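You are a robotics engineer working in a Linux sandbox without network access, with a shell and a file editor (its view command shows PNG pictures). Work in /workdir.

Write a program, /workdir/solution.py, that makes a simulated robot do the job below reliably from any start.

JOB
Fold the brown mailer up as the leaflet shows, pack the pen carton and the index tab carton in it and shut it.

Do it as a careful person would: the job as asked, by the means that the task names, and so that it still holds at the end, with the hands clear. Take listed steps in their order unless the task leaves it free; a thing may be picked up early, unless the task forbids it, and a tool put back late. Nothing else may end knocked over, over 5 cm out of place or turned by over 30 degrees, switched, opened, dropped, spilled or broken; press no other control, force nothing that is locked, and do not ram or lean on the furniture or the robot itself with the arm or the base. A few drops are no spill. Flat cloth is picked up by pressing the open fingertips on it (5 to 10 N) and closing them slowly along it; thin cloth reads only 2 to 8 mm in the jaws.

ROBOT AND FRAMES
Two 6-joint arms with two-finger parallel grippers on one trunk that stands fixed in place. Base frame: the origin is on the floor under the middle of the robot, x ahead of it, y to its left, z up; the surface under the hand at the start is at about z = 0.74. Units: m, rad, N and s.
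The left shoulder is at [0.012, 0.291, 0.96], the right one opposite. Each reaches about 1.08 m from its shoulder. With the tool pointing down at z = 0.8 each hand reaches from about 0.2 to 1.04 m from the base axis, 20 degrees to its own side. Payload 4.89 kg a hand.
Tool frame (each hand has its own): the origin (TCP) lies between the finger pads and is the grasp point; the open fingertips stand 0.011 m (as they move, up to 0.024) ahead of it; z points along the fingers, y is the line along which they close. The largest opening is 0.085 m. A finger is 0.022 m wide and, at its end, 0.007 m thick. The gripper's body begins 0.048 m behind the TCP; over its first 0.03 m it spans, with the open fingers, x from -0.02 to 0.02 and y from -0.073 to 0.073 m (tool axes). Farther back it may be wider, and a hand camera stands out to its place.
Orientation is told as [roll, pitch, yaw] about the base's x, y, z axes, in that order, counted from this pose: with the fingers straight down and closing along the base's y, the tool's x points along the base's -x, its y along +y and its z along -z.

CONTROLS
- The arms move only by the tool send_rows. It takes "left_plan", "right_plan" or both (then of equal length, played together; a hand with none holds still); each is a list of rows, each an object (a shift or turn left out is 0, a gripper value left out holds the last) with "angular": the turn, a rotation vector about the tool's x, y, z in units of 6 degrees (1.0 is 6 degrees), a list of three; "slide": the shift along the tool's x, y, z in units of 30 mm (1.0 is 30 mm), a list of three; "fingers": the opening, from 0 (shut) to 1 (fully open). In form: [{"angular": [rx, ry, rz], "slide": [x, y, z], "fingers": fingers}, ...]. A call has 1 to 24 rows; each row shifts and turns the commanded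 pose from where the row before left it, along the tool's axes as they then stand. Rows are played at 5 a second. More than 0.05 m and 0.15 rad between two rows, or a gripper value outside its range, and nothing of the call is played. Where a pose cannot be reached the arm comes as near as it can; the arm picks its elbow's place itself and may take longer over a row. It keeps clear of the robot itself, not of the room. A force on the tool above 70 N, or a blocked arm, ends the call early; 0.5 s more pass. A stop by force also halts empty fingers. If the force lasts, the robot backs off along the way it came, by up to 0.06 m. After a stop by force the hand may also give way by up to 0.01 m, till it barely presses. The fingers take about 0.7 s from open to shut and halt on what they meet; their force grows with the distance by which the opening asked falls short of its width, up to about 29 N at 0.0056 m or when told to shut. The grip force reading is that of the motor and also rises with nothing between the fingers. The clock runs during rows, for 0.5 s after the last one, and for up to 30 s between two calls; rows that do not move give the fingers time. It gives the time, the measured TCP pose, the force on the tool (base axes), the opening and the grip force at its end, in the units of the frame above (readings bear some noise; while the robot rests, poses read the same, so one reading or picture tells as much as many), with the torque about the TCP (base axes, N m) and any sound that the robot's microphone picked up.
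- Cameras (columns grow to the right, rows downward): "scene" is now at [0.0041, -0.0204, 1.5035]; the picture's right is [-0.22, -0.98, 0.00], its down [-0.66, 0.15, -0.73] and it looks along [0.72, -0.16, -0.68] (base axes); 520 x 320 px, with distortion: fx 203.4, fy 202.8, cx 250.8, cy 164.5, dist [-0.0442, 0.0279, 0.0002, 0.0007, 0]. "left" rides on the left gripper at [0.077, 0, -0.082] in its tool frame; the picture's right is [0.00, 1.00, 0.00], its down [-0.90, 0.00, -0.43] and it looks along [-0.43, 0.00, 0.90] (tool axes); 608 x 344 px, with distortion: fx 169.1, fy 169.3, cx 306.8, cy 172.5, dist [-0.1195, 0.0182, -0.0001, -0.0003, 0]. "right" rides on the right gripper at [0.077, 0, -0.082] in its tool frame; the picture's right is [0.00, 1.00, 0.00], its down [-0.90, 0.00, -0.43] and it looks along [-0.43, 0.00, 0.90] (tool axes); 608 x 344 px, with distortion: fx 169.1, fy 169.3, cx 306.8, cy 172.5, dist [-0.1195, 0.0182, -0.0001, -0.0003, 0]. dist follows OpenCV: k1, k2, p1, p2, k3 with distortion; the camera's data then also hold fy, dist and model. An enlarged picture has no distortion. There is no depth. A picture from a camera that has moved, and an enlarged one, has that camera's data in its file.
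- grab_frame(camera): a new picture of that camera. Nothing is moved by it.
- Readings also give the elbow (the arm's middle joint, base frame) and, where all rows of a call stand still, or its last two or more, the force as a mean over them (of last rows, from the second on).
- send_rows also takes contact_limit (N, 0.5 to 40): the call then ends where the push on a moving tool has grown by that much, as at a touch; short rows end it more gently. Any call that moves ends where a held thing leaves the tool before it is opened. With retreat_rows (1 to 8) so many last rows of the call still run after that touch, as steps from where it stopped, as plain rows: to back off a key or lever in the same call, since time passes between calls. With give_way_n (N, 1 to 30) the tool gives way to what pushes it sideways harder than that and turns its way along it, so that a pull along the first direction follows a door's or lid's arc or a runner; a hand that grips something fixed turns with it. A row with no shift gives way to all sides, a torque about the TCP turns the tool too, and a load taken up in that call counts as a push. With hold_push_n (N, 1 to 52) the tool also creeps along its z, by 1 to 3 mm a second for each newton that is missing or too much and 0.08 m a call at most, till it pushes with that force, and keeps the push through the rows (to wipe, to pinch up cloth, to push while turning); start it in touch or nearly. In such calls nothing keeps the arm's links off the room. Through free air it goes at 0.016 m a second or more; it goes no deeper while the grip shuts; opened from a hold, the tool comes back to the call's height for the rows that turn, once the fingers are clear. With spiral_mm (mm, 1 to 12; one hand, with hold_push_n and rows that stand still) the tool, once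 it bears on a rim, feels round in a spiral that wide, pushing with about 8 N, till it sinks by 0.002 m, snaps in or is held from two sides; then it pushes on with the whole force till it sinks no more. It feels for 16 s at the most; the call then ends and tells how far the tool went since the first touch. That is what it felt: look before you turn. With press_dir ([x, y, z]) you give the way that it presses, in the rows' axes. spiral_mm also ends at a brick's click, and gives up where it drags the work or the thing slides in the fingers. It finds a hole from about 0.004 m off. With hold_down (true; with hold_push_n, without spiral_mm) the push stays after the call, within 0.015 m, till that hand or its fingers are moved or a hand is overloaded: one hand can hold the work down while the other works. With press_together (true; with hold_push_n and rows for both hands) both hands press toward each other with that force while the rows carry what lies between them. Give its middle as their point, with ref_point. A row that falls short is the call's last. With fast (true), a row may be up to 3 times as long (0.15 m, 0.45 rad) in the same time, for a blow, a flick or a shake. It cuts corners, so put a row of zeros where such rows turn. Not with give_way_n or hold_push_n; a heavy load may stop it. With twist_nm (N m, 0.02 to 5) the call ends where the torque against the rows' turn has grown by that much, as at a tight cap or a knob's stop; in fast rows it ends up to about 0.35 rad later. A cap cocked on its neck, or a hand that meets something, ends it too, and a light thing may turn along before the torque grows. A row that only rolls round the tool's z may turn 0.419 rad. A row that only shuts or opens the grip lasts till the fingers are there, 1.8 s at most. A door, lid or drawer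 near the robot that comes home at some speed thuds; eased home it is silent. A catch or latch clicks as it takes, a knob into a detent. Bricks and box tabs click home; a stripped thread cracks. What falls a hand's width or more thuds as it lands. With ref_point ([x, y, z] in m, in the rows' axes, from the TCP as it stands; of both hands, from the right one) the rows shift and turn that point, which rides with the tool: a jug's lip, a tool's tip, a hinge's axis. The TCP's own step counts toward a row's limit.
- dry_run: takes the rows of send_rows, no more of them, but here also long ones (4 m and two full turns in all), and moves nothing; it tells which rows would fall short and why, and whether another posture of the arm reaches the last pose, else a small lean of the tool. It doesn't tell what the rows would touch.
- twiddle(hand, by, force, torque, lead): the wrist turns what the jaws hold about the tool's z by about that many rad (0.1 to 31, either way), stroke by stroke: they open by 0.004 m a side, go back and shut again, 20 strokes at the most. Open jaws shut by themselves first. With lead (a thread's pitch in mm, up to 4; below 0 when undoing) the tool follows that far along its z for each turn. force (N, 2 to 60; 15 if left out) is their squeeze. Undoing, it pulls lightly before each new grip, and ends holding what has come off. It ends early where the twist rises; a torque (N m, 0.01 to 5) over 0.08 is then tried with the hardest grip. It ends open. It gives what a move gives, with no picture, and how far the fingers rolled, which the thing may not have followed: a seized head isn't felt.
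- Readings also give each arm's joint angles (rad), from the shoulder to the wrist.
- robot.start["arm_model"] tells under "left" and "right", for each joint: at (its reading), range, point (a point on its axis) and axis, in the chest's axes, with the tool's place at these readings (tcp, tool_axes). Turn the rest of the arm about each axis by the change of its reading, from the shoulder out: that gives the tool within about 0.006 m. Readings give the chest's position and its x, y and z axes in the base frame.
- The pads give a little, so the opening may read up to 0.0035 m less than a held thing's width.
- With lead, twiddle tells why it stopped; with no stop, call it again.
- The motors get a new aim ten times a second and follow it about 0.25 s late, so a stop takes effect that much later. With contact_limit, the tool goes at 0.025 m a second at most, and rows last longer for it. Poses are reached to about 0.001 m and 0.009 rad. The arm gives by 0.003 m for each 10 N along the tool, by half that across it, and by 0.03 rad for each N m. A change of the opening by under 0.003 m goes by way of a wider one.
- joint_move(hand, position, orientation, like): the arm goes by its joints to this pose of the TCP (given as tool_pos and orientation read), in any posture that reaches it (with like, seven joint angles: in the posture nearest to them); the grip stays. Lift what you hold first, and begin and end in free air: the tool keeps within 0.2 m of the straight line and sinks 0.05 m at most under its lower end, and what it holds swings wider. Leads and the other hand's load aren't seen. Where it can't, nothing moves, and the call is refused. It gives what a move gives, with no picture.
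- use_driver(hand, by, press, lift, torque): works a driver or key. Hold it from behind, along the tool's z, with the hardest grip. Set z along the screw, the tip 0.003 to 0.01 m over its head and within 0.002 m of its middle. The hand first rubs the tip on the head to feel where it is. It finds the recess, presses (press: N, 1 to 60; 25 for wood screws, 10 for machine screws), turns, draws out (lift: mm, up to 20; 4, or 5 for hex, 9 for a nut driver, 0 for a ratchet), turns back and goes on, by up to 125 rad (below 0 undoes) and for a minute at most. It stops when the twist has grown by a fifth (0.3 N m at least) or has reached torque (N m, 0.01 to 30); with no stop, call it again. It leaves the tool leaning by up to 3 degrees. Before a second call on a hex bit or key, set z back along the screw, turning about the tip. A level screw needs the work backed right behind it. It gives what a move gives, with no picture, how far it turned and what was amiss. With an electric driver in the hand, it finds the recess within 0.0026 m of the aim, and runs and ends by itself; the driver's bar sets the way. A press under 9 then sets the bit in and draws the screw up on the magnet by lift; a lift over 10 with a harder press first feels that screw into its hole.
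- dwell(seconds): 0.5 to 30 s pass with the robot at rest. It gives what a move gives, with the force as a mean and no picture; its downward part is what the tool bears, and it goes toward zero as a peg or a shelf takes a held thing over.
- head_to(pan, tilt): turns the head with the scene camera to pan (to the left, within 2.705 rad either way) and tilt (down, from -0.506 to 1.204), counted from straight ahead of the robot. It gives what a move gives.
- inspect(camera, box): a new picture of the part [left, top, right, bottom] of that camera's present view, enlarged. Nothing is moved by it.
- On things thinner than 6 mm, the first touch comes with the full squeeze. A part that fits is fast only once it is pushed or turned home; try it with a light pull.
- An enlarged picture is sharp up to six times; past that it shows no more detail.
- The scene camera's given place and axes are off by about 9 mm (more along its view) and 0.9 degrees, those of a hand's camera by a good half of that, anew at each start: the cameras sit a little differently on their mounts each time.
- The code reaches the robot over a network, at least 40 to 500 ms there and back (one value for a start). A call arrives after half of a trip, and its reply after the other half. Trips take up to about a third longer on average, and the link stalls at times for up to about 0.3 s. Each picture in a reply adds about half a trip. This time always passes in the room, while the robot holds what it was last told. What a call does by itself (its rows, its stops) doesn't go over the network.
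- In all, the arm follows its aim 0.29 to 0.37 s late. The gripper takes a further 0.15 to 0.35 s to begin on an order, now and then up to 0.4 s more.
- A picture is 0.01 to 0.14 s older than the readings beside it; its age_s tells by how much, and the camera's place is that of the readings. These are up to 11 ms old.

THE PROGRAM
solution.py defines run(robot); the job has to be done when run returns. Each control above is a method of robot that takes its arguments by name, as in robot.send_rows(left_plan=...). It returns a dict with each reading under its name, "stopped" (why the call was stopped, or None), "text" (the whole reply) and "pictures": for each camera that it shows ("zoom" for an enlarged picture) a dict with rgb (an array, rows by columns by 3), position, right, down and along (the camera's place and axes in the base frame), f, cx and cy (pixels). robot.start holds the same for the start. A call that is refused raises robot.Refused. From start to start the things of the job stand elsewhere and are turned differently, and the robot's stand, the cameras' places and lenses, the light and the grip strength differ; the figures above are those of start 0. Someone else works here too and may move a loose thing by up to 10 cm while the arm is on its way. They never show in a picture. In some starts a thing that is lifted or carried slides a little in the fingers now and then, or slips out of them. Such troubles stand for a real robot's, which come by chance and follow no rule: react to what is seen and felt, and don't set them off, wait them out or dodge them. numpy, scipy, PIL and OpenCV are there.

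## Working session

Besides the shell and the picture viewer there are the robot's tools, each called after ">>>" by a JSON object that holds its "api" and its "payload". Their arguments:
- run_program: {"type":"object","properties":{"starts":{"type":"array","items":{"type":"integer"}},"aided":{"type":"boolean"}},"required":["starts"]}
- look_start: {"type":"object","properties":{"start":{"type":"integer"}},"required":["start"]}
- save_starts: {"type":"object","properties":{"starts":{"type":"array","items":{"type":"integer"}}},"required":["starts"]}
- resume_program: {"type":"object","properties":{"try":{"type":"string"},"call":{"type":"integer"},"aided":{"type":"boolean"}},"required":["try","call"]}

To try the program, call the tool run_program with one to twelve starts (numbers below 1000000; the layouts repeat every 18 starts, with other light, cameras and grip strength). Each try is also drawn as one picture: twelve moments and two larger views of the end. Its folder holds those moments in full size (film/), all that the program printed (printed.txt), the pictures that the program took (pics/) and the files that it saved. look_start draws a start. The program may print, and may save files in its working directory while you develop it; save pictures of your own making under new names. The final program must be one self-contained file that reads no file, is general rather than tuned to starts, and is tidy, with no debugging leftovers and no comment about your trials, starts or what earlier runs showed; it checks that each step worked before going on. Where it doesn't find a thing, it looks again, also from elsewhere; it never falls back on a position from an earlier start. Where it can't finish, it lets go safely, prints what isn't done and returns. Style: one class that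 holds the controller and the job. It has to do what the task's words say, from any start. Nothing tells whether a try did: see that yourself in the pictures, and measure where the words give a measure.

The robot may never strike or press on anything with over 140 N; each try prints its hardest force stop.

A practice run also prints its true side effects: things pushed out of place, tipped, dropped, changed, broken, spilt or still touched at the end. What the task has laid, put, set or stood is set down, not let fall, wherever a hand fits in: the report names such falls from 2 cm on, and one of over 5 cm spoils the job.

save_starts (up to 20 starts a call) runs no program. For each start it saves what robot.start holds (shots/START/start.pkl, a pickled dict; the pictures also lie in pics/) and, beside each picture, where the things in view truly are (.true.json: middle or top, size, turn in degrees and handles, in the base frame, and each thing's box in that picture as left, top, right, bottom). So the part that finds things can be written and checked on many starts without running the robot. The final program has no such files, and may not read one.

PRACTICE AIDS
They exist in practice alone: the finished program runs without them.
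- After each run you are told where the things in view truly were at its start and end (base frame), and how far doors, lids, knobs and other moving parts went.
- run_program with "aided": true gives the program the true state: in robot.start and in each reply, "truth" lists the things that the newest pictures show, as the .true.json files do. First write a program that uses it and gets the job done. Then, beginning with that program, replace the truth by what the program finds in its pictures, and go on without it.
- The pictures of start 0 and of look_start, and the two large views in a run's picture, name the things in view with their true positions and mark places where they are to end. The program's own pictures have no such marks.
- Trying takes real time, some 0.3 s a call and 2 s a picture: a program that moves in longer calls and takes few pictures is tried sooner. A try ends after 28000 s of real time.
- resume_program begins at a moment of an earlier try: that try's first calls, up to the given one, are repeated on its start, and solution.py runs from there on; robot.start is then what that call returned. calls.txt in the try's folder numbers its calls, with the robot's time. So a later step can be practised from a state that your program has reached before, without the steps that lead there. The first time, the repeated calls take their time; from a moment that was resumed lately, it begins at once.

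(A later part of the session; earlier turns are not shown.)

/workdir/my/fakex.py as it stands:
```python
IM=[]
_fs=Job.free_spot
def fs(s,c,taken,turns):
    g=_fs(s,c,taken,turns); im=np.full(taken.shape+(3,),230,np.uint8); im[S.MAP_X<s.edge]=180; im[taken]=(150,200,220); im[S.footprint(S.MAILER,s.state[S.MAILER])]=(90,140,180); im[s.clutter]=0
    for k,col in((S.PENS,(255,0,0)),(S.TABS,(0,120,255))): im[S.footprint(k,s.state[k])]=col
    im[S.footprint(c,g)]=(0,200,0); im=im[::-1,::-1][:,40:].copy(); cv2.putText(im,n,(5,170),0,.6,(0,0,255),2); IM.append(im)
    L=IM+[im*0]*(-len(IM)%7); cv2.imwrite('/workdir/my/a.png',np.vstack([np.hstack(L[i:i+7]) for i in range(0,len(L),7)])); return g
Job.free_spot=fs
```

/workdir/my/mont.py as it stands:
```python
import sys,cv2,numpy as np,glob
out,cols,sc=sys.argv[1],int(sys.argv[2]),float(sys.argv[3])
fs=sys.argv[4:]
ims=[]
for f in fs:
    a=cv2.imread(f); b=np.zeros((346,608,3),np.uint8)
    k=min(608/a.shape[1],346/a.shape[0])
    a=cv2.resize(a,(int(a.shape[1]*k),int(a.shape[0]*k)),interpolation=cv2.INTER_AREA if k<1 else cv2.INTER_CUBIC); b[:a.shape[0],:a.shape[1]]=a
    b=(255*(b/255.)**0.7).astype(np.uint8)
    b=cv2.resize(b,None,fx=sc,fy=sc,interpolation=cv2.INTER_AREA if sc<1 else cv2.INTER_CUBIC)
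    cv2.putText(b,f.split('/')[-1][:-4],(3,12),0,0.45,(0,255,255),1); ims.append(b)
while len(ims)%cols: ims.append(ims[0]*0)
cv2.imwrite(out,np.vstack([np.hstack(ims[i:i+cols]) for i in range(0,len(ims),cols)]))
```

```bash
cd /workdir; for r in 015 016 017 018 024 025; do echo == $r; cut -c1-200 runs/${r}_start5/log.txt | grep "^\[" | tail -9; done; cat my/e12.py | head -70
```

```text
== 015
[3]  l [ 646.9 -240.   742.1] e [0. 0. 0.] F [0.3, -0.2, 0.0] w36.0/0 
[5]  l [ 647.4 -240.   741.5] e [ 0.6 -0.1  0. ] F [-0.2, -0.5, 1.1] w2.7/32 
[-0.04, -0.07, -0.09]
[6] 30 l [ 653.3 -239.8  764.3] e [ 0.3  0.  -0.4] F [1.3, 0.8, 2.9] w3.1/31 fw=29
[-0.18, -0.37, 0.02]
[7] 60 l [ 669.4 -239.7  782. ] e [-0.5  0.1  0.4] F [-0.6, -1.4, 1.9] w3.1/31 fw=59
[-0.12, -0.31, -0.04]
[8] 90 l [ 692.4 -239.3  788. ] e [-0.7  0.4  0.2] F [0.3, 0.3, 1.6] w3.1/31 fw=90
[-0.03, -0.2, -0.03]
== 016
[16] 80 r [ 802.8 -400.9  906. ] e [-40.5 -16.1   3.1] F [-0.3, -0.5, 0.0] w0.1/29 
[16]  l [ 642.4 -264.5  854.9] e [-81.5  42.8 104.9] F [-0.1, -1.0, -0.2] w85.1/0 
[18] 110 r [ 767.9 -405.3  805.9] e [-28.7 -39.8  -3.3] F [0.4, -0.4, 0.5] w0.1/29 
[18]  l [ 642.5 -264.4  855. ] e [-81.4  42.9 105. ] F [-0.2, 0.1, 0.0] w85.1/0 
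[20] 135 r [ 744.7 -412.7  794.7] e [-27.  -47.1  -6.4] F [0.8, -0.3, -0.2] w0.1/29 
[20]  l [ 642.5 -264.5  855. ] e [-81.4  42.8 105. ] F [0.2, 0.9, 0.1] w85.1/0 
[21]  r [ 744.7 -412.6  794.6] e [-27.  -47.   -6.5] F [0.2, 0.3, 0.8] w0.1/29 
[22]  r [ 744.7 -412.6  794.6] e [-27.  -47.   -6.5] F [0.0, -0.2, 0.1] w0.1/29 
[23]  r [ 780.2 -402.5  807.4] e [-29.6 -37.   -2.6] F [0.0, -0.2, 0.3] w0.1/30 
== 017
[20] 80 r [ 791.5 -380.   901.8] e [0.9 0.9 0.4] F [1.4, 0.2, 0.6] w0.0/29 bw=78 l=8
[ 0.2  1.1 13.2]
[22] 110 r [ 752.  -349.9  810.8] e [0.9 0.9 1.6] F [2.1, -1.2, 2.7] w0.0/29 bw=114
[ 0.5  0.6 13.8]
[24] 135 r [ 729.  -342.8  802.5] e [1.9 1.1 1.4] F [4.5, -1.6, 1.9] w0.0/29 lbe=-2 bw=135 rbe=-2
[-0.8  1.7 13.9]
[25]  r [ 728.5 -342.8  802.4] e [1.4 1.1 1.3] F [3.0, -1.1, 2.5] w0.0/29 lbe=-2 bw=136 rbe=-2
[26]  r [ 728.4 -343.   802.3] e [1.3 0.9 1.2] F [2.1, -0.5, 1.9] w0.0/29 lbe=-2 bw=136 rbe=-2
[27]  r [ 764.9 -353.5  810.1] e [1.1 1.  0.1] F [0.8, 0.9, -0.3] w0.0/29 bw=105
== 018
[8]  l [ 679.1 -211.5  787. ] e [-4.6  2.8  0.1] F [0.5, -0.1, 0.4] w2.8/31 fw=84 bw=73
[0.03, -0.05, -0.03]
[12] 90 r [ 713.7 -395.5  781. ] e [-0.7  0.7  0.8] F [0.9, -0.7, -0.9] w0.0/29 fw=84 rbe=88 bw=84
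[14] 155 r [ 725.8 -370.9  779.5] e [-1.   0.1  0.2] F [-1.0, -1.9, 0.9] w0.0/29 fw=84 rbe=142 bw=75
[17]  r [ 684.3 -463.8  787. ] e [0. 0. 0.] F [0.1, -0.6, 0.1] w0.0/29 fw=84 rbe=82 bw=73
[20] 90 r [ 667.5 -383.3  776.4] e [ 0.  -0.1  1.1] F [-0.6, -0.9, 0.2] w0.0/29 fw=84 rbe=82 bw=73 rfe=86
[22] 155 r [ 670.3 -355.2  776.7] e [0.3 0.  1.4] F [0.9, -0.8, 0.4] w0.0/29 fw=84 rbe=82 bw=73 rfe=147
[25]  r [ 654.9 -457.   787.2] e [0. 0. 0.] F [-0.1, -0.8, -0.5] w0.0/29 fw=84 rbe=82 bw=73 rfe=85
[26]  r [ 655.  -457.1  787.3] e [ 0.1 -0.1  0.1] F [0.1, 0.7, 0.3] w0.0/29 fw=84 rbe=82 bw=73 rfe=85
== 024
[3]  r [ 709.  -371.5  771.4] e [ -1.4  -1.2 -15. ] F [-0.6, 2.9, 4.9] w9.1/3 riw=120 row=90 rwt=59 rfe=90 fw=85 bw=80 rbe=90
[4] 20 r [ 709.1 -371.4  771.1] e [-1.3 -1.1 -9.3] F [0.0, 2.7, 14.3] w9.1/3 riw=119 row=90 rwt=61 rfe=90 fw=85 bw=81 rbe=90
[5] 16 r [ 709.2 -371.5  770.3] e [-1.2 -1.2 -6.1] F [-1.1, 2.2, 22.9] w9.1/3 riw=114 row=90 rwt=66 rfe=90 fw=85 bw=81 rbe=90
[6] 12 r [ 709.2 -371.4  769.8] e [-1.2 -1.1 -2.6] F [-1.6, 1.8, 29.2] w9.1/3 riw=111 row=90 rwt=69 rfe=90 fw=85 bw=82 rbe=90
[7] 8 r [ 709.2 -371.1  769.1] e [-1.2 -0.8  0.7] F [-1.1, 2.0, 36.3] w9.1/3 riw=105 row=90 rwt=76 rfe=90 fw=85 bw=82 rbe=90
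[8] 4 r [ 709.2 -371.   768.7] e [-1.2 -0.7  4.3] F [-2.7, 2.2, 44.3] w9.1/2 riw=100 row=90 rwt=80 rfe=90 fw=85 bw=83 rbe=90
[10]  r [ 709.2 -371.   768.7] e [-1.2 -0.7  4.3] F [-2.7, 2.2, 44.3] w9.1/2 riw=100 row=90 rwt=81 rfe=90 fw=85 bw=83 rbe=90
[11]  r [ 709.2 -371.1  769. ] e [-1.2 -0.8 -7.4] F [2.8, 1.5, 20.0] w9.1/4 riw=99 row=90 rwt=82 rfe=90 fw=85 bw=83 rbe=90
[13]  r [ 709.  -371.8  769.7] e [ -2.3  -1.3 -15.2] F [0.5, 0.8, 3.8] w40.2/0 riw=98 row=90 rwt=81 rfe=89 fw=85 bw=83 rbe=89
== 025
[20]  l [ 695.  -206.3  788.3] e [-0.2  0.3  2.1] F [0.6, -0.1, 1.2] w44.5/1 row=90 riw=99 rbe=90 rwt=81 rfe=90 fw=88 lfe=89 bw=83 low=89 lwt=89 lbe=89 liw=50
[21]  l [ 704.9 -192.6  785.9] e [-0.5  0.1  1.2] F [-0.4, -1.4, 0.1] w45.0/1 row=90 riw=99 rbe=90 rwt=81 rfe=90 fw=88 lfe=89 bw=84 low=89 lwt=89 lbe=89 liw=65
[23]  l [ 703.7 -193.   784. ] e [-0.3  0.2  3.5] F [-1.1, 0.2, 4.9] w10.9/8 row=90 riw=99 rbe=90 rwt=81 rfe=90 fw=88 lfe=90 bw=84 low=90 lwt=69 lbe=90 liw=109
[24] 8 l [ 703.9 -192.8  776.9] e [-0.1  0.4  3.4] F [-0.2, 0.4, 5.7] w10.4/5 row=90 riw=99 rbe=90 rwt=81 rfe=90 fw=88 lfe=90 bw=84 low=90 lwt=69 lbe=90 liw=109
[25] 2 l [ 703.6 -192.7  775.9] e [-0.4  0.5  8.4] F [-1.6, 2.7, 15.0] w10.4/4 row=90 riw=99 rbe=90 rwt=81 rfe=90 fw=88 lfe=90 bw=84 low=90 lwt=69 lbe=90 liw=109
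[26] -4 l [ 703.3 -193.1  775.5] e [-0.7  0.1 14. ] F [-2.0, 5.1, 23.7] w10.4/4 row=90 riw=99 rbe=90 rwt=81 rfe=90 fw=88 lfe=90 bw=84 low=90 lwt=69 lbe=90 liw=109
[27] -8 l [ 703.1 -193.3  775. ] e [-0.9 -0.1 17.5] F [-3.2, 6.7, 30.7] w10.4/3 row=90 riw=99 rbe=90 rwt=81 rfe=90 fw=88 lfe=90 bw=84 low=90 lwt=70 lbe=90 liw=109
[28] -12 l [ 703.1 -193.5  774.7] e [-0.9 -0.3 21.2] F [-3.7, 6.9, 36.5] w10.4/4 row=90 riw=99 rbe=90 rwt=81 rfe=90 fw=88 lfe=90 bw=84 low=90 lwt=70 lbe=90 liw=109
[30]  l [ 703.2 -192.8  775.7] e [-0.8  0.4  2.2] F [-1.1, 2.3, 3.8] w9.2/36 row=90 riw=99 rbe=90 rwt=81 rfe=90 fw=88 lfe=90 bw=84 low=90 lwt=70 lbe=90 liw=110
def run(robot):
    b=setup(robot); h='left'
    HH=lambda a,**k:H(1,a,X=40,t=36,**k)
    p,R=b.cmd[h]; c=M(0,-53.9,1.5); Q=rv(V(-1,0,0)*D(5)); b.mv(h,(c+Q@(p-c),Q@R),sync=False)
    b.mv('right',(None,None,0),wait=3,sync=False); b.st('right')
    b.mv(h,(None,None,0.03),wait=2); b.mv(h,HH(90,g=30,back=70),at(M(-200,0,130),RW(-1,45)))
    carry('right',.72,-.28,-72); b.pic(h); tpose(b); b.st('right')
    ears(-1); side(-1); b.pic('scene'); mark('tray')
```

```bash
cd /workdir; grep -n "def side" -A22 my/lib.py; for r in 020 021 023; do echo == $r; cut -c1-200 runs/${r}_start5/log.txt | grep "^\[" | tail -12; done; ls runs/036_start0/pics/*.png | tail -3; python my/mont.py my/a.png 2 1.3 $(ls runs/036_start0/pics/*.png | tail -3) $(ls runs/036_start13/pics/*.png | tail -3)
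```

```text
175:def side(s):
176-    h='right' if s>0 else 'left'; o='left' if s>0 else 'right'; g=44
177-    def P(X,z,t,Y=0,g=g,l=0): return at(M(s*X,Y,z),RW(s,t,l),g,(0,s*g/2,0))
178-    b.mv(h,P(240,50,45,-25),P(242,-14,54,-25)); b.mv(h,P(212,-14,54,-25),step=0.02)
179-    def up(a): return P(93+112*C(a)+9*S(a),1.5+112*S(a)-9*C(a),np.interp(a,[20,90],[54,35]),np.interp(a,[30,70],[-25,0]))
180-    def over(a): r=np.interp(a,[0,90],[48,31]); return P(91-r*S(a)+8*C(a),64+r*C(a)+1.5*S(a),np.interp(a,[0,90],[35,25]))
181-    b.mv(h,*[up(a) for a in range(0,91,10)],sync=False); b.st(h)
182-    b.mv(h,*[over(a) for a in range(15,91,15)],sync=False,step=0.01); b.pic(h); b.st(h)
183-    b.mv(h,*[P(*w) for w in((58,55,20),(57,45,15),(56,35,8),(56,26,4))],sync=False,step=0.007); b.st(h)
184-    b.mv(h,P(67.5,28,0,28,l=40),sync=False,step=0.007); b.st(h)
185-    def Q(z,g=9): return at(M(s*89.5,28,z+7),RW(s,0,40),g)
186-    b.mv(h,Q(15),wait=4,sync=False); b.pic(o); b.st(h)
187-    for z in (8,2,-4,-8,-12):
188-        b.mv(h,Q(z),sync=False,step=.002); b.st(h,z)
189-        if 'click' in b.last['text']: break
190-    b.mv(h,Q(8),sync=False,step=.006); b.mv(h,(None,None,0),wait=2,sync=False); b.st(h)
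191-
192-LID=[84.,84.]
193-def L(X,t,n):
194-    w,f=LID; return M(X,53.9+60.8*C(w)+t*C(f)-n*S(f),1.5+60.8*S(w)+t*S(f)+n*C(f))
195-def LV(X,t,n): f=LID[1]; return V(X,t*C(f)-n*S(f),t*S(f)+n*C(f))
196-def wingpose(s,u,n,g,t=55,tilt=50):
197-    R=frame(LV(-s*S(tilt),-C(tilt),0),x=LV(0,1,0))
== 020
[4] 40 r [ 645.8 -481.1  808.1] e [-0.  -0.2 -0.1] F [-0.6, -0.4, -1.4] w35.7/0 riw=6 fw=84 rwt=7 row=35 rfe=85 rbe=82 bw=73
[6] 90 r [ 686.8 -404.6  861.7] e [ 0.8  0.4 -0.1] F [-0.2, -0.2, 0.6] w36.1/0 riw=5 fw=84 rwt=6 row=84 rfe=88 rbe=87 bw=73
[8] 45 r [ 696.3 -371.7  842.6] e [ 1.2  0.1 -0.2] F [-0.1, -0.7, 3.4] w36.1/1 riw=14 fw=84 rwt=32 row=90 rfe=90 rbe=92 bw=73
[10] 90 r [ 699.  -363.8  822. ] e [ 1.2 -2.1  4.8] F [-2.5, -7.6, 12.9] w39.2/7 riw=21 fw=84 rwt=59 row=94 rfe=146 rbe=106 bw=73
[12] 45 r [ 699.2 -363.8  816.2] e [ 1.2 -2.8 15.1] F [-7.8, -6.3, 34.0] w41.7/9 riw=40 fw=85 rwt=62 row=94 rfe=147 rbe=107 bw=74
[2.7, 4.3, -6.4]
[14] 26 r [ 702.1 -354.2  802.9] e [ 3.2  3.7 16.9] F [-0.8, 11.2, 30.4] w74.7/20 riw=44 fw=84 rwt=59 row=93 rfe=145 rbe=105 bw=74
[1.7, -1.0, -2.6]
[15]  r [ 697.7 -367.5  792.7] e [1.6 0.6 3.2] F [-0.6, 0.1, 9.7] w79.2/8 riw=42 fw=85 rwt=66 row=86 rfe=89 rbe=88 bw=73
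[17]  r [ 697.6 -367.5  792.8] e [1.5 0.6 3.3] F [-0.8, 1.0, 9.2] w79.1/8 riw=42 fw=85 rwt=66 row=86 rfe=89 rbe=88 bw=73
[20]  r [ 697.9 -367.1  796.1] e [1.8 1.  6.6] F [-0.8, 0.0, 9.3] w74.8/8 riw=39 fw=85 rwt=66 row=87 rfe=89 rbe=92 bw=73
== 021
[2] 45 r [ 695.1 -375.1  841. ] e [ 0.3 -0.7  0.2] F [-0.6, -1.2, 3.1] w43.9/1 riw=14 fw=84 rwt=30 row=90 rfe=90 rbe=92 bw=73
[4] 90 r [ 697.4 -364.8  816.7] e [0.1 0.4 0.8] F [0.4, 1.4, 3.6] w44.5/1 riw=25 fw=84 rwt=67 row=89 rfe=89 rbe=96 bw=73
[6] 55 r [ 697.7 -362.6  808.9] e [-0.4 -0.3  1. ] F [0.1, -0.8, 4.0] w44.0/1 riw=47 fw=84 rwt=62 row=90 rfe=91 rbe=99 bw=73
[0.1, 0.2, -1.9]
[8] 45 r [ 698.9 -359.1  800.8] e [0.2 1.  0.5] F [0.0, 0.1, 2.6] w44.0/1 riw=67 fw=84 rwt=57 row=90 rfe=90 rbe=96 bw=73
[0.4, 0.9, -1.6]
[10] 35 r [ 699.6 -357.   794.3] e [0.1 0.2 0.8] F [0.5, 0.6, 3.3] w44.0/1 riw=81 fw=84 rwt=54 row=90 rfe=89 rbe=92 bw=73
[-0.2, -1.0, -1.4]
[12] 26 r [ 700.2 -354.9  786.6] e [0.3 1.  0.4] F [0.4, 0.8, 2.5] w44.0/1 riw=90 fw=84 rwt=51 row=88 rfe=89 rbe=89 bw=73
[-0.2, -0.8, -0.2]
[13]  r [ 696.5 -364.5  789. ] e [-0.4  2.2  0. ] F [0.9, 5.1, 1.2] w44.5/3 riw=100 fw=84 rwt=48 row=89 rfe=89 rbe=89 bw=73
[15]  r [ 696.9 -364.2  789.3] e [0.  2.5 0.3] F [2.0, 7.1, 2.6] w23.1/23 riw=114 fw=84 rwt=45 row=90 rfe=89 rbe=89 bw=74
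== 023
runs/036_start0/pics/156_left.png
runs/036_start0/pics/157_right.png
runs/036_start0/pics/158_zoom.png
```

View /workdir/my/a.png

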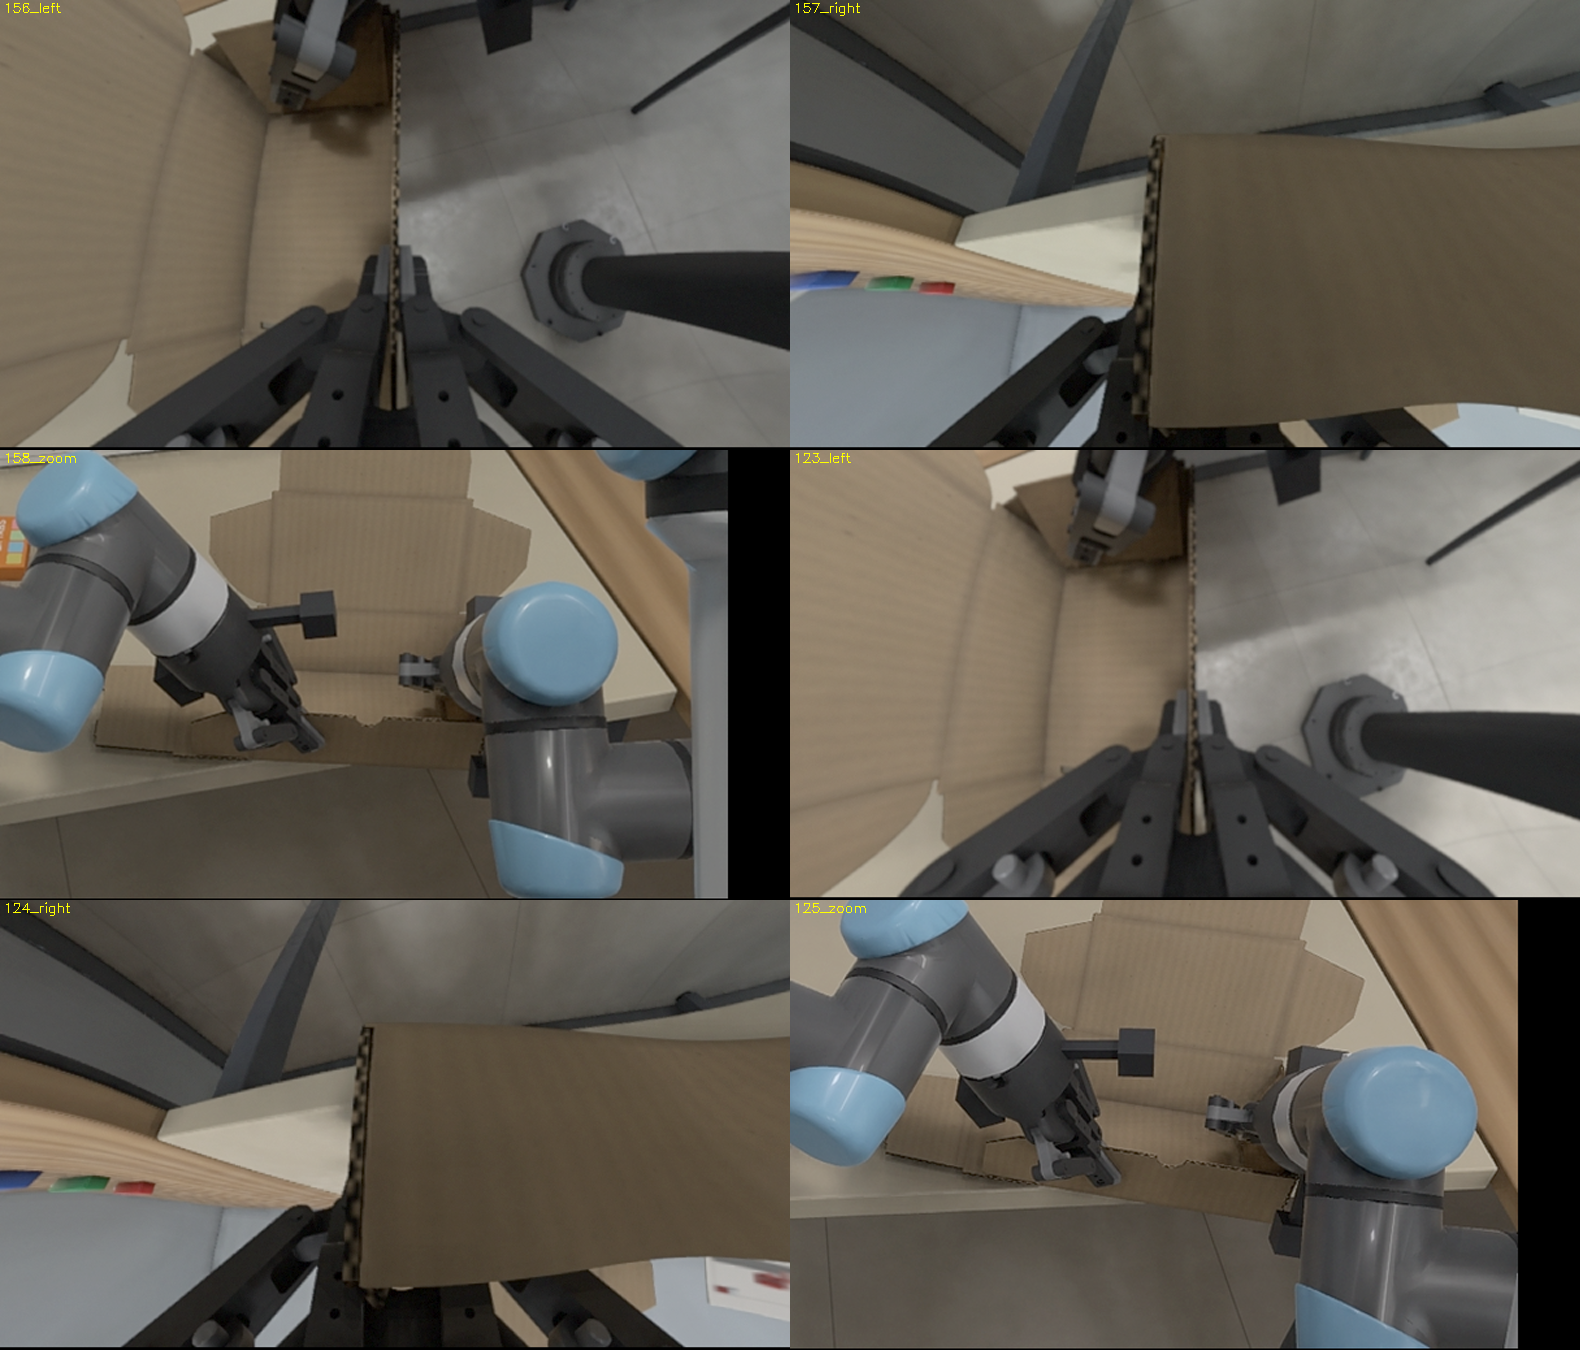

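```bash
cd /workdir; for r in 021 022 023 024; do echo == $r; sed -n '/^def run/,$p' runs/${r}_start5/solution.py | cut -c1-170; cut -c1-170 runs/${r}_start5/log.txt | tail -n 12 | head -5; tail -n 22 runs/${r}_start5/calls.txt | cut -c1-50 | sed -n '1p;$p'; done; tail -3 runs/021_start5/log.txt
```

```text
== 021
def run(robot):
    b=setup(robot); h='right'; s=1
    g=44
    def P(X,z,t,Y=0,g=g): return at(M(s*X,Y,z),RW(s,t),g,(0,s*g/2,0))
    def over(a): r=np.interp(a,[0,90],[48,31]); return P(91-r*S(a)+8*C(a),64+r*C(a)+1.5*S(a),np.interp(a,[0,90],[35,25]))
    for A in ((0,15,30,45),(60,75,90)):
        b.mv(h,*[over(a) for a in A],sync=False,step=0.01); b.pic('left'); b.st(h,A[-1])
    for X,z,t in ((58,55,20),(57,45,15),(56,35,8),(56,26,4)):
        b.mv(h,P(X,z,t),sync=False,step=0.007); b.pic('left'); b.st(h,z); print(b.last['left_force'])
        if b.F(h)[2]>18: return
    b.mv(h,P(68,28,2),sync=False,step=0.007); b.st(h); mark('straddle')
    b.mv(h,(None,None,0.016),wait=4,sync=False); b.pic('left'); b.st(h); b.pic(h)
[4] 90 r [ 697.4 -364.8  816.7] e [0.1 0.4 0.8] F [0.4, 1.4, 3.6] w44.5/1 riw=25 fw=84 rwt=67 row=89 rfe=89 rbe=96 bw=73
[6] 55 r [ 697.7 -362.6  808.9] e [-0.4 -0.3  1. ] F [0.1, -0.8, 4.0] w44.0/1 riw=47 fw=84 rwt=62 row=90 rfe=91 rbe=99 bw=73
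[0.1, 0.2, -1.9]
[8] 45 r [ 698.9 -359.1  800.8] e [0.2 1.  0.5] F [0.0, 0.1, 2.6] w44.0/1 riw=67 fw=84 rwt=57 row=90 rfe=90 rbe=96 bw=73
[0.4, 0.9, -1.6]
68 148.6 s send_rows
89 172.4 s grab_frame
== 022
def run(robot):
    b=setup(robot); h='right'; s=1
    def Q(X,z,t=0,g=10,Y=0): p,R,_=at(M(s*X,Y,z),RW(s,t),g); return p,R,0
    b.mv(h,Q(88,22),wait=5,sync=False,step=.004); b.pic('left'); b.st(h)
    for z in (18,14,10,6):
        b.mv(h,Q(88,z),sync=False,wait=1,step=.002); b.st(h,z)
    b.pic('left'); b.pic(h); b.st(h)
    b.mv(h,(None,None,0.03),wait=4,sync=False); b.pic('left'); b.st(h)
  pose [ 719.  -282.8  740. ] -106.1 tilt 1
[2]  r [ 694.2 -368.7  786.1] e [-0.3 -1.4  0. ] F [1.7, 2.7, 1.3] w9.1/34 riw=124 rwt=55 row=90 rfe=90 rbe=90 fw=84 bw=75
[3] 18 r [ 694.1 -368.7  785.7] e [-0.4 -1.4  3.6] F [-1.7, 3.1, 10.7] w9.1/33 riw=123 rwt=56 row=90 rfe=90 rbe=90 fw=84 bw=76
[4] 14 r [ 694.2 -368.7  785.6] e [-0.3 -1.4  7.5] F [-4.1, 4.0, 18.0] w9.1/34 riw=123 rwt=57 row=90 rfe=90 rbe=90 fw=84 bw=76
[5] 10 r [ 694.4 -368.9  785.6] e [-0.1 -1.6 11.5] F [-6.2, 6.1, 27.4] w9.1/33 riw=122 rwt=57 row=90 rfe=90 rbe=90 fw=84 bw=77
78 161.6 s send_rows
99 187.9 s grab_frame
== 023
def run(robot):
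    b=setup(robot); h='left'; t0=time.time()
    def mom(tag): print(tag,'t',b.last['time_s'],'M %.3f'%((np.cross(b.meas(h)[0]-M(0,-54,1.5),b.F(h))+tq(h))@V(1,0,0)),b.angs())
    for t in (2,3,5,10,20,30,30): b.dwell(t); mom('hold')
    print(time.time()-t0)
    for a in (85,80,75,70,65,60): b.mv(h,H(1,a),sync=False); b.dwell(1); mom(a)
    b.mv(h,*[H(1,a) for a in (70,80,90)],sync=False);b.dwell(1); mom(90)
    b.mv(h,H(1,75,g=60),wait=3);b.mv(h,H(1,75,g=60,back=60))
    for t in (1,3,5,10,20,30,30): b.dwell(t); print(b.last['time_s'],b.T['brown mailer front wall']['now'])
75 t 155.4 M 0.051 fw=75
70 t 158.5 M 0.050 fw=70
65 t 161.5 M 0.029 fw=65
60 t 164.6 M 0.029 fw=60
90 t 168.6 M 0.267 fw=90
31 149.4 s dwell
52 276.7 s dwell
== 024
def run(robot):
    b=setup(robot); h='right'; s=1
    def Q(X,z,l=32,g=10,Y=28): return at(M(s*X,Y,z),RW(s,0,l),g)
    b.mv(h,Q(89,26,g=30),sync=False); b.st(h)
    b.mv(h,Q(89.5,26,g=9),wait=4,sync=False); b.pic('left'); b.st(h)
    for z in (20,16,12,8,4):
        b.mv(h,Q(89.5,z,g=9),sync=False,step=.002); b.st(h,z)
    b.pic('left'); b.pic(h); b.st(h)
    b.mv(h,Q(89.5,16,g=9),sync=False);b.st(h)
    b.mv(h,Q(89.5,26,g=40),wait=4,sync=False); b.pic('left'); b.st(h)
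  pose [ 720. -280.  740.] -105.7 tilt 1
[1]  r [ 709.7 -372.6  771.9] e [ -1.2  -2.7 -13.9] F [0.5, 0.6, 6.3] w30.0/1 riw=120 row=90 rwt=51 rfe=90 fw=85 bw=80
[3]  r [ 709.  -371.5  771.4] e [ -1.4  -1.2 -15. ] F [-0.6, 2.9, 4.9] w9.1/3 riw=120 row=90 rwt=59 rfe=90 fw=85 bw=80 rbe=90
[4] 20 r [ 709.1 -371.4  771.1] e [-1.3 -1.1 -9.3] F [0.0, 2.7, 14.3] w9.1/3 riw=119 row=90 rwt=61 rfe=90 fw=85 bw=81 rbe=90
[5] 16 r [ 709.2 -371.5  770.3] e [-1.2 -1.2 -6.1] F [-1.1, 2.2, 22.9] w9.1/3 riw=114 row=90 rwt=66 rfe=90 fw=85 bw=81 rbe=90
91 176.0 s grab_frame
112 204.4 s grab_frame
[13]  r [ 696.5 -364.5  789. ] e [-0.4  2.2  0. ] F [0.9, 5.1, 1.2] w44.5/3 riw=100 fw=84 rwt=48 row=89 rfe=89 rbe=89 bw=73
  MARK straddle after call 13
[15]  r [ 696.9 -364.2  789.3] e [0.  2.5 0.3] F [2.0, 7.1, 2.6] w23.1/23 riw=114 fw=84 rwt=45 row=90 rfe=89 rbe=89 bw=74
```

```bash
cd /workdir; ls runs/036_start5/pics | head -30 | grep png | tr '\n' ' '; python my/fake2.py 5; sed -n 1,40p my/fake.py; head -12 runs/017_start5/log.txt | cut -c1-150; grep -v SEE runs/036_start5/log.txt | sed -n 14,26p
```

```text
000_left.png 000_right.png 000_scene.png 002_left.png 003_right.png 004_zoom.png 007_left.png 008_right.png 009_zoom.png 012_left.png 013_right.png 014_zoom.png 018_left.png 019_right.png 020_zoom.png start 5
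   raise_back_wall:979 right slack 0.006
   crease_tuck:1155 left slack 0.008
  edge 687.0 -695 t 348 parkp(162,-65,43)(133,-40,-17) push(125,-337,-97) dragm(32,-317,-97) dragi(209,-195,-83)
import sys,os,pickle,numpy as np,builtins
from scipy.spatial.transform import Rotation as Rot
R0=np.diag([-1.,1.,-1.])
def chain(h,p,R):
    p=np.array(p,float)-[0,0,0.96]; Mm=np.diag([1.,-1 if h=='left' else 1,1]); p=Mm@p; R=Mm@R@Mm
    z=R[:,2]; B=np.array([0.06,-0.42,0]); W=p-0.242*z-B
    r=np.hypot(W[0],W[1]); q1=np.arctan2(W[1],W[0])-np.arcsin(min(1,0.134/r))
    er=np.array([np.cos(q1),np.sin(q1),0]); et=np.array([-er[1],er[0],0])
    d5=np.cross(z,et); d5/=np.linalg.norm(d5); q5=np.arccos(z@et)
    A=W-0.1*d5; a,c=A@er,A[2]; L=np.hypot(a,c)
    q3=np.arccos(np.clip((L*L-0.425**2-0.392**2)/(2*.425*.392),-1,1))
    q2=np.arctan2(a,c)-np.arctan2(.392*np.sin(q3),.425+.392*np.cos(q3))
    q4=q2+q3-np.arctan2(-d5[2],d5@er); q6=np.arctan2(R[:,1]@d5,-R[:,0]@d5)
    E=.425*(er*np.sin(q2)+[0,0,np.cos(q2)])
    pts=[E,A-.134*et,A,W,W+0.15*z]
    return np.array([q1,q2,q3,q4,q5,q6,0.817-L]),np.array([Mm@(B+x)+[0,0,.96] for x in pts])
def dense(P): return np.vstack([np.linspace(a,b,8) for a,b in zip(P[:-1],P[1:])])
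def gpts(g):
    g*=1e3; t=23.8-57.2+np.sqrt(57.5**2-(g/2-5.7)**2); P=[]
    for x,y,z in ((11,g/2+6.5,0),(7,g/2+12.5,6.5),(13.5,g/2+32,49),(18,62+g*.13,90)): P+=[(a*x,c*y,t-z) for a in(1,-1) for c in(1,-1)]
    P+=[(95,c*25,t-103) for c in(1,-1)]+[(-55,c*20,t-112) for c in (1,-1)]
    return np.array(P)/1e3
EDGE=float(os.environ.get('EDGE',.68))
class Fake:
    class Refused(Exception): pass
    def __init__(s,st,pose):
        s.S={h:[np.array(st[h+'_tool_pos']),Rot.from_euler('xyz',st[h+'_orientation']).as_matrix()@R0,st[h+'_gripper_width']] for h in('left','right')}
        s.pose=pose; s.t=0; s.n=0; s.start=s.rep()
    def rep(s):
        r={'stopped':None,'text':'time','fake':s.pose,'pictures':dict(left=0,right=0,scene=0,zoom=0),'time_s':s.t}
        for h,(p,R,g) in s.S.items():
            r.update({h+'_tool_pos':p.copy(),h+'_orientation':Rot.from_matrix(R@R0.T).as_euler('xyz'),h+'_force':[0,0,0],h+'_wrist_torque':[0,0,0],h+'_gripper_width':g,h+'_grasp_force':0,h+'_joint angles':[0]*7})
        return r
    def send_rows(s,left_plan=None,right_plan=None,**kw):
        s.n+=1; P={h:v for h,v in(('left',left_plan),('right',right_plan)) if v}; Q={h:[chain(h,*s.S[h][:2])[0]] for h in P}; dm=9; low={h:9 for h in P}
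        for i in range(len(list(P.values())[0])):
            for h in P:
                r=P[h][i]; p,R,g=s.S[h]; sl=np.array(r.get('slide',[0,0,0]))*.03; an=np.radians(6)*np.array(r.get('angular',[0,0,0]))
                if np.linalg.norm(sl)>.05 or np.linalg.norm(an)>.15: builtins.print('ROW TOO LONG',s.n)
                s.S[h]=[p+R@sl,R@Rot.from_rotvec(an).as_matrix(),r['fingers']*.085 if 'fingers' in r else g]; Q[h].append(chain(h,*s.S[h][:2])[0])
  pose [ 747.2 -307.2  740. ] -89.8 tilt 0
[3]  l [ 647.9 -253.6  741.3] e [ 0.2 -0.1 -0.2] F [0.3, -0.2, 2.8] w3.4/31 
  pose [ 719.6 -281.4  740. ] -106.6 tilt 0
{'name': 'brown mailer tuck flap', 'centre': [0.954, -0.354, 0.777], 'handles': [[0.972, -0.359, 0.778]], 'moves': 'turns', 'axis': [-0.29, -0.96, 0.0
[7]  l [ 639.9 -200.8  747.6] e [0. 0. 0.] F [0.2, 0.1, -0.1] w2.7/31 fw=-3
  pose [ 719.7 -281.6  740. ] -106.4 tilt 7
{'name': 'brown mailer tuck flap', 'centre': [0.954, -0.351, 0.78], 'handles': [[0.972, -0.357, 0.783]], 'moves': 'turns', 'axis': [-0.28, -0.96, -0.0
  MARK under after call 12
[14]  l [ 702.8 -256.3  757.5] e [-0.2 -0.5  7.5] F [-2.7, 2.1, 13.9] w85.7/0 bw=7 l=5
  pose [ 720. -281.  740.] -106.1 tilt 0
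[16] 30 r [ 906.1 -423.6  829.8] e [-0.1  0.5  1.2] F [-0.3, -1.4, -1.6] w0.0/29 bw=22 l=11
[ 0.1  0.9 14.4]
[23 44s] park:865 R e2.1,0.4,0.4 F0 w63.2  
[24 45s] park:866 R e1.8,-0.7,0.0 F1 w63.2  
[31 55s] bring_to_edge:795 R e0.8,0.7,0.4 F1 w0.0  
[32 58s] bring_to_edge:795 R e1.5,0.9,0.1 F1 w0.0  
[36 65s] drag:812 R e1.7,-0.3,-0.1 F1 w0.0  
[40 71s] drag:812 R e0.1,-1.5,0.4 F0 w0.0  
[44 77s] drag:812 R e0.5,-0.0,0.3 F1 w0.0  
[48 82s] drag:812 R e-0.4,-0.5,0.4 F1 w0.0  
MARK raise_back_wall call 51 real 180
[52 88s] raise_back_wall:979 L e-1.2,0.2,0.0 F1 w35.5 R e-6.9,4.7,-0.9 F1 w0.0  
[53 90s] take_front_wall:951 L e-0.1,-0.6,0.9 F1 w35.5  
[57 94s] take_front_wall:954 L e0.3,-0.0,-0.2 F1 w35.5  
[58 95s] take_front_wall:955 L e0.6,0.4,-0.2 F1 w35.5  
```

```bash
cd /workdir; grep -rhi "short\|reach" runs/0[0-3]*/log.txt runs/0[0-3]*/printed.txt | cut -c1-330 | sed 's/[0-9]\+/N/g' | sort | uniq -c | sort -rn | head -12; grep -n "sync" my/lib.py | head -8 | cut -c1-200
```

```text
      1 Stopped: the right arm fell N mm short. Not done: folding the back wall, folding the front wall, folding the side walls, packing the cartons, folding the lid's flaps, shutting the lid.
      1 RuntimeError: fell short right N call N
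      1 <run_path>.Setback: the right arm fell N mm short
      1     raise Setback(f"the {NAME[side]} arm fell {short:.Nf} mm short")
      1     if e>N.N: raise RuntimeError('fell short %s %.Nf call %d'%(h,e*NeN,s.n))
30:        for h in ('left','right'): s.sync(h)
37:    def sync(s,h): s.cmd[h]=s.meas(h)
48:    def go(s,left=None,right=None,step=0.035,astep=0.14,sync=True,wait=0,**kw):
64:                for h in ('left','right'): s.sync(h)
71:        if sync:
75:                s.sync(h)
140:    b.mv(h,(b.cmd[h][0]-up*F,),sync=False,wait=2,step=0.006); b.st(h,'press')
161:    b.mv(h,*W,sync=False,step=0.045,**kw); setpose(x,y,yaw)
```

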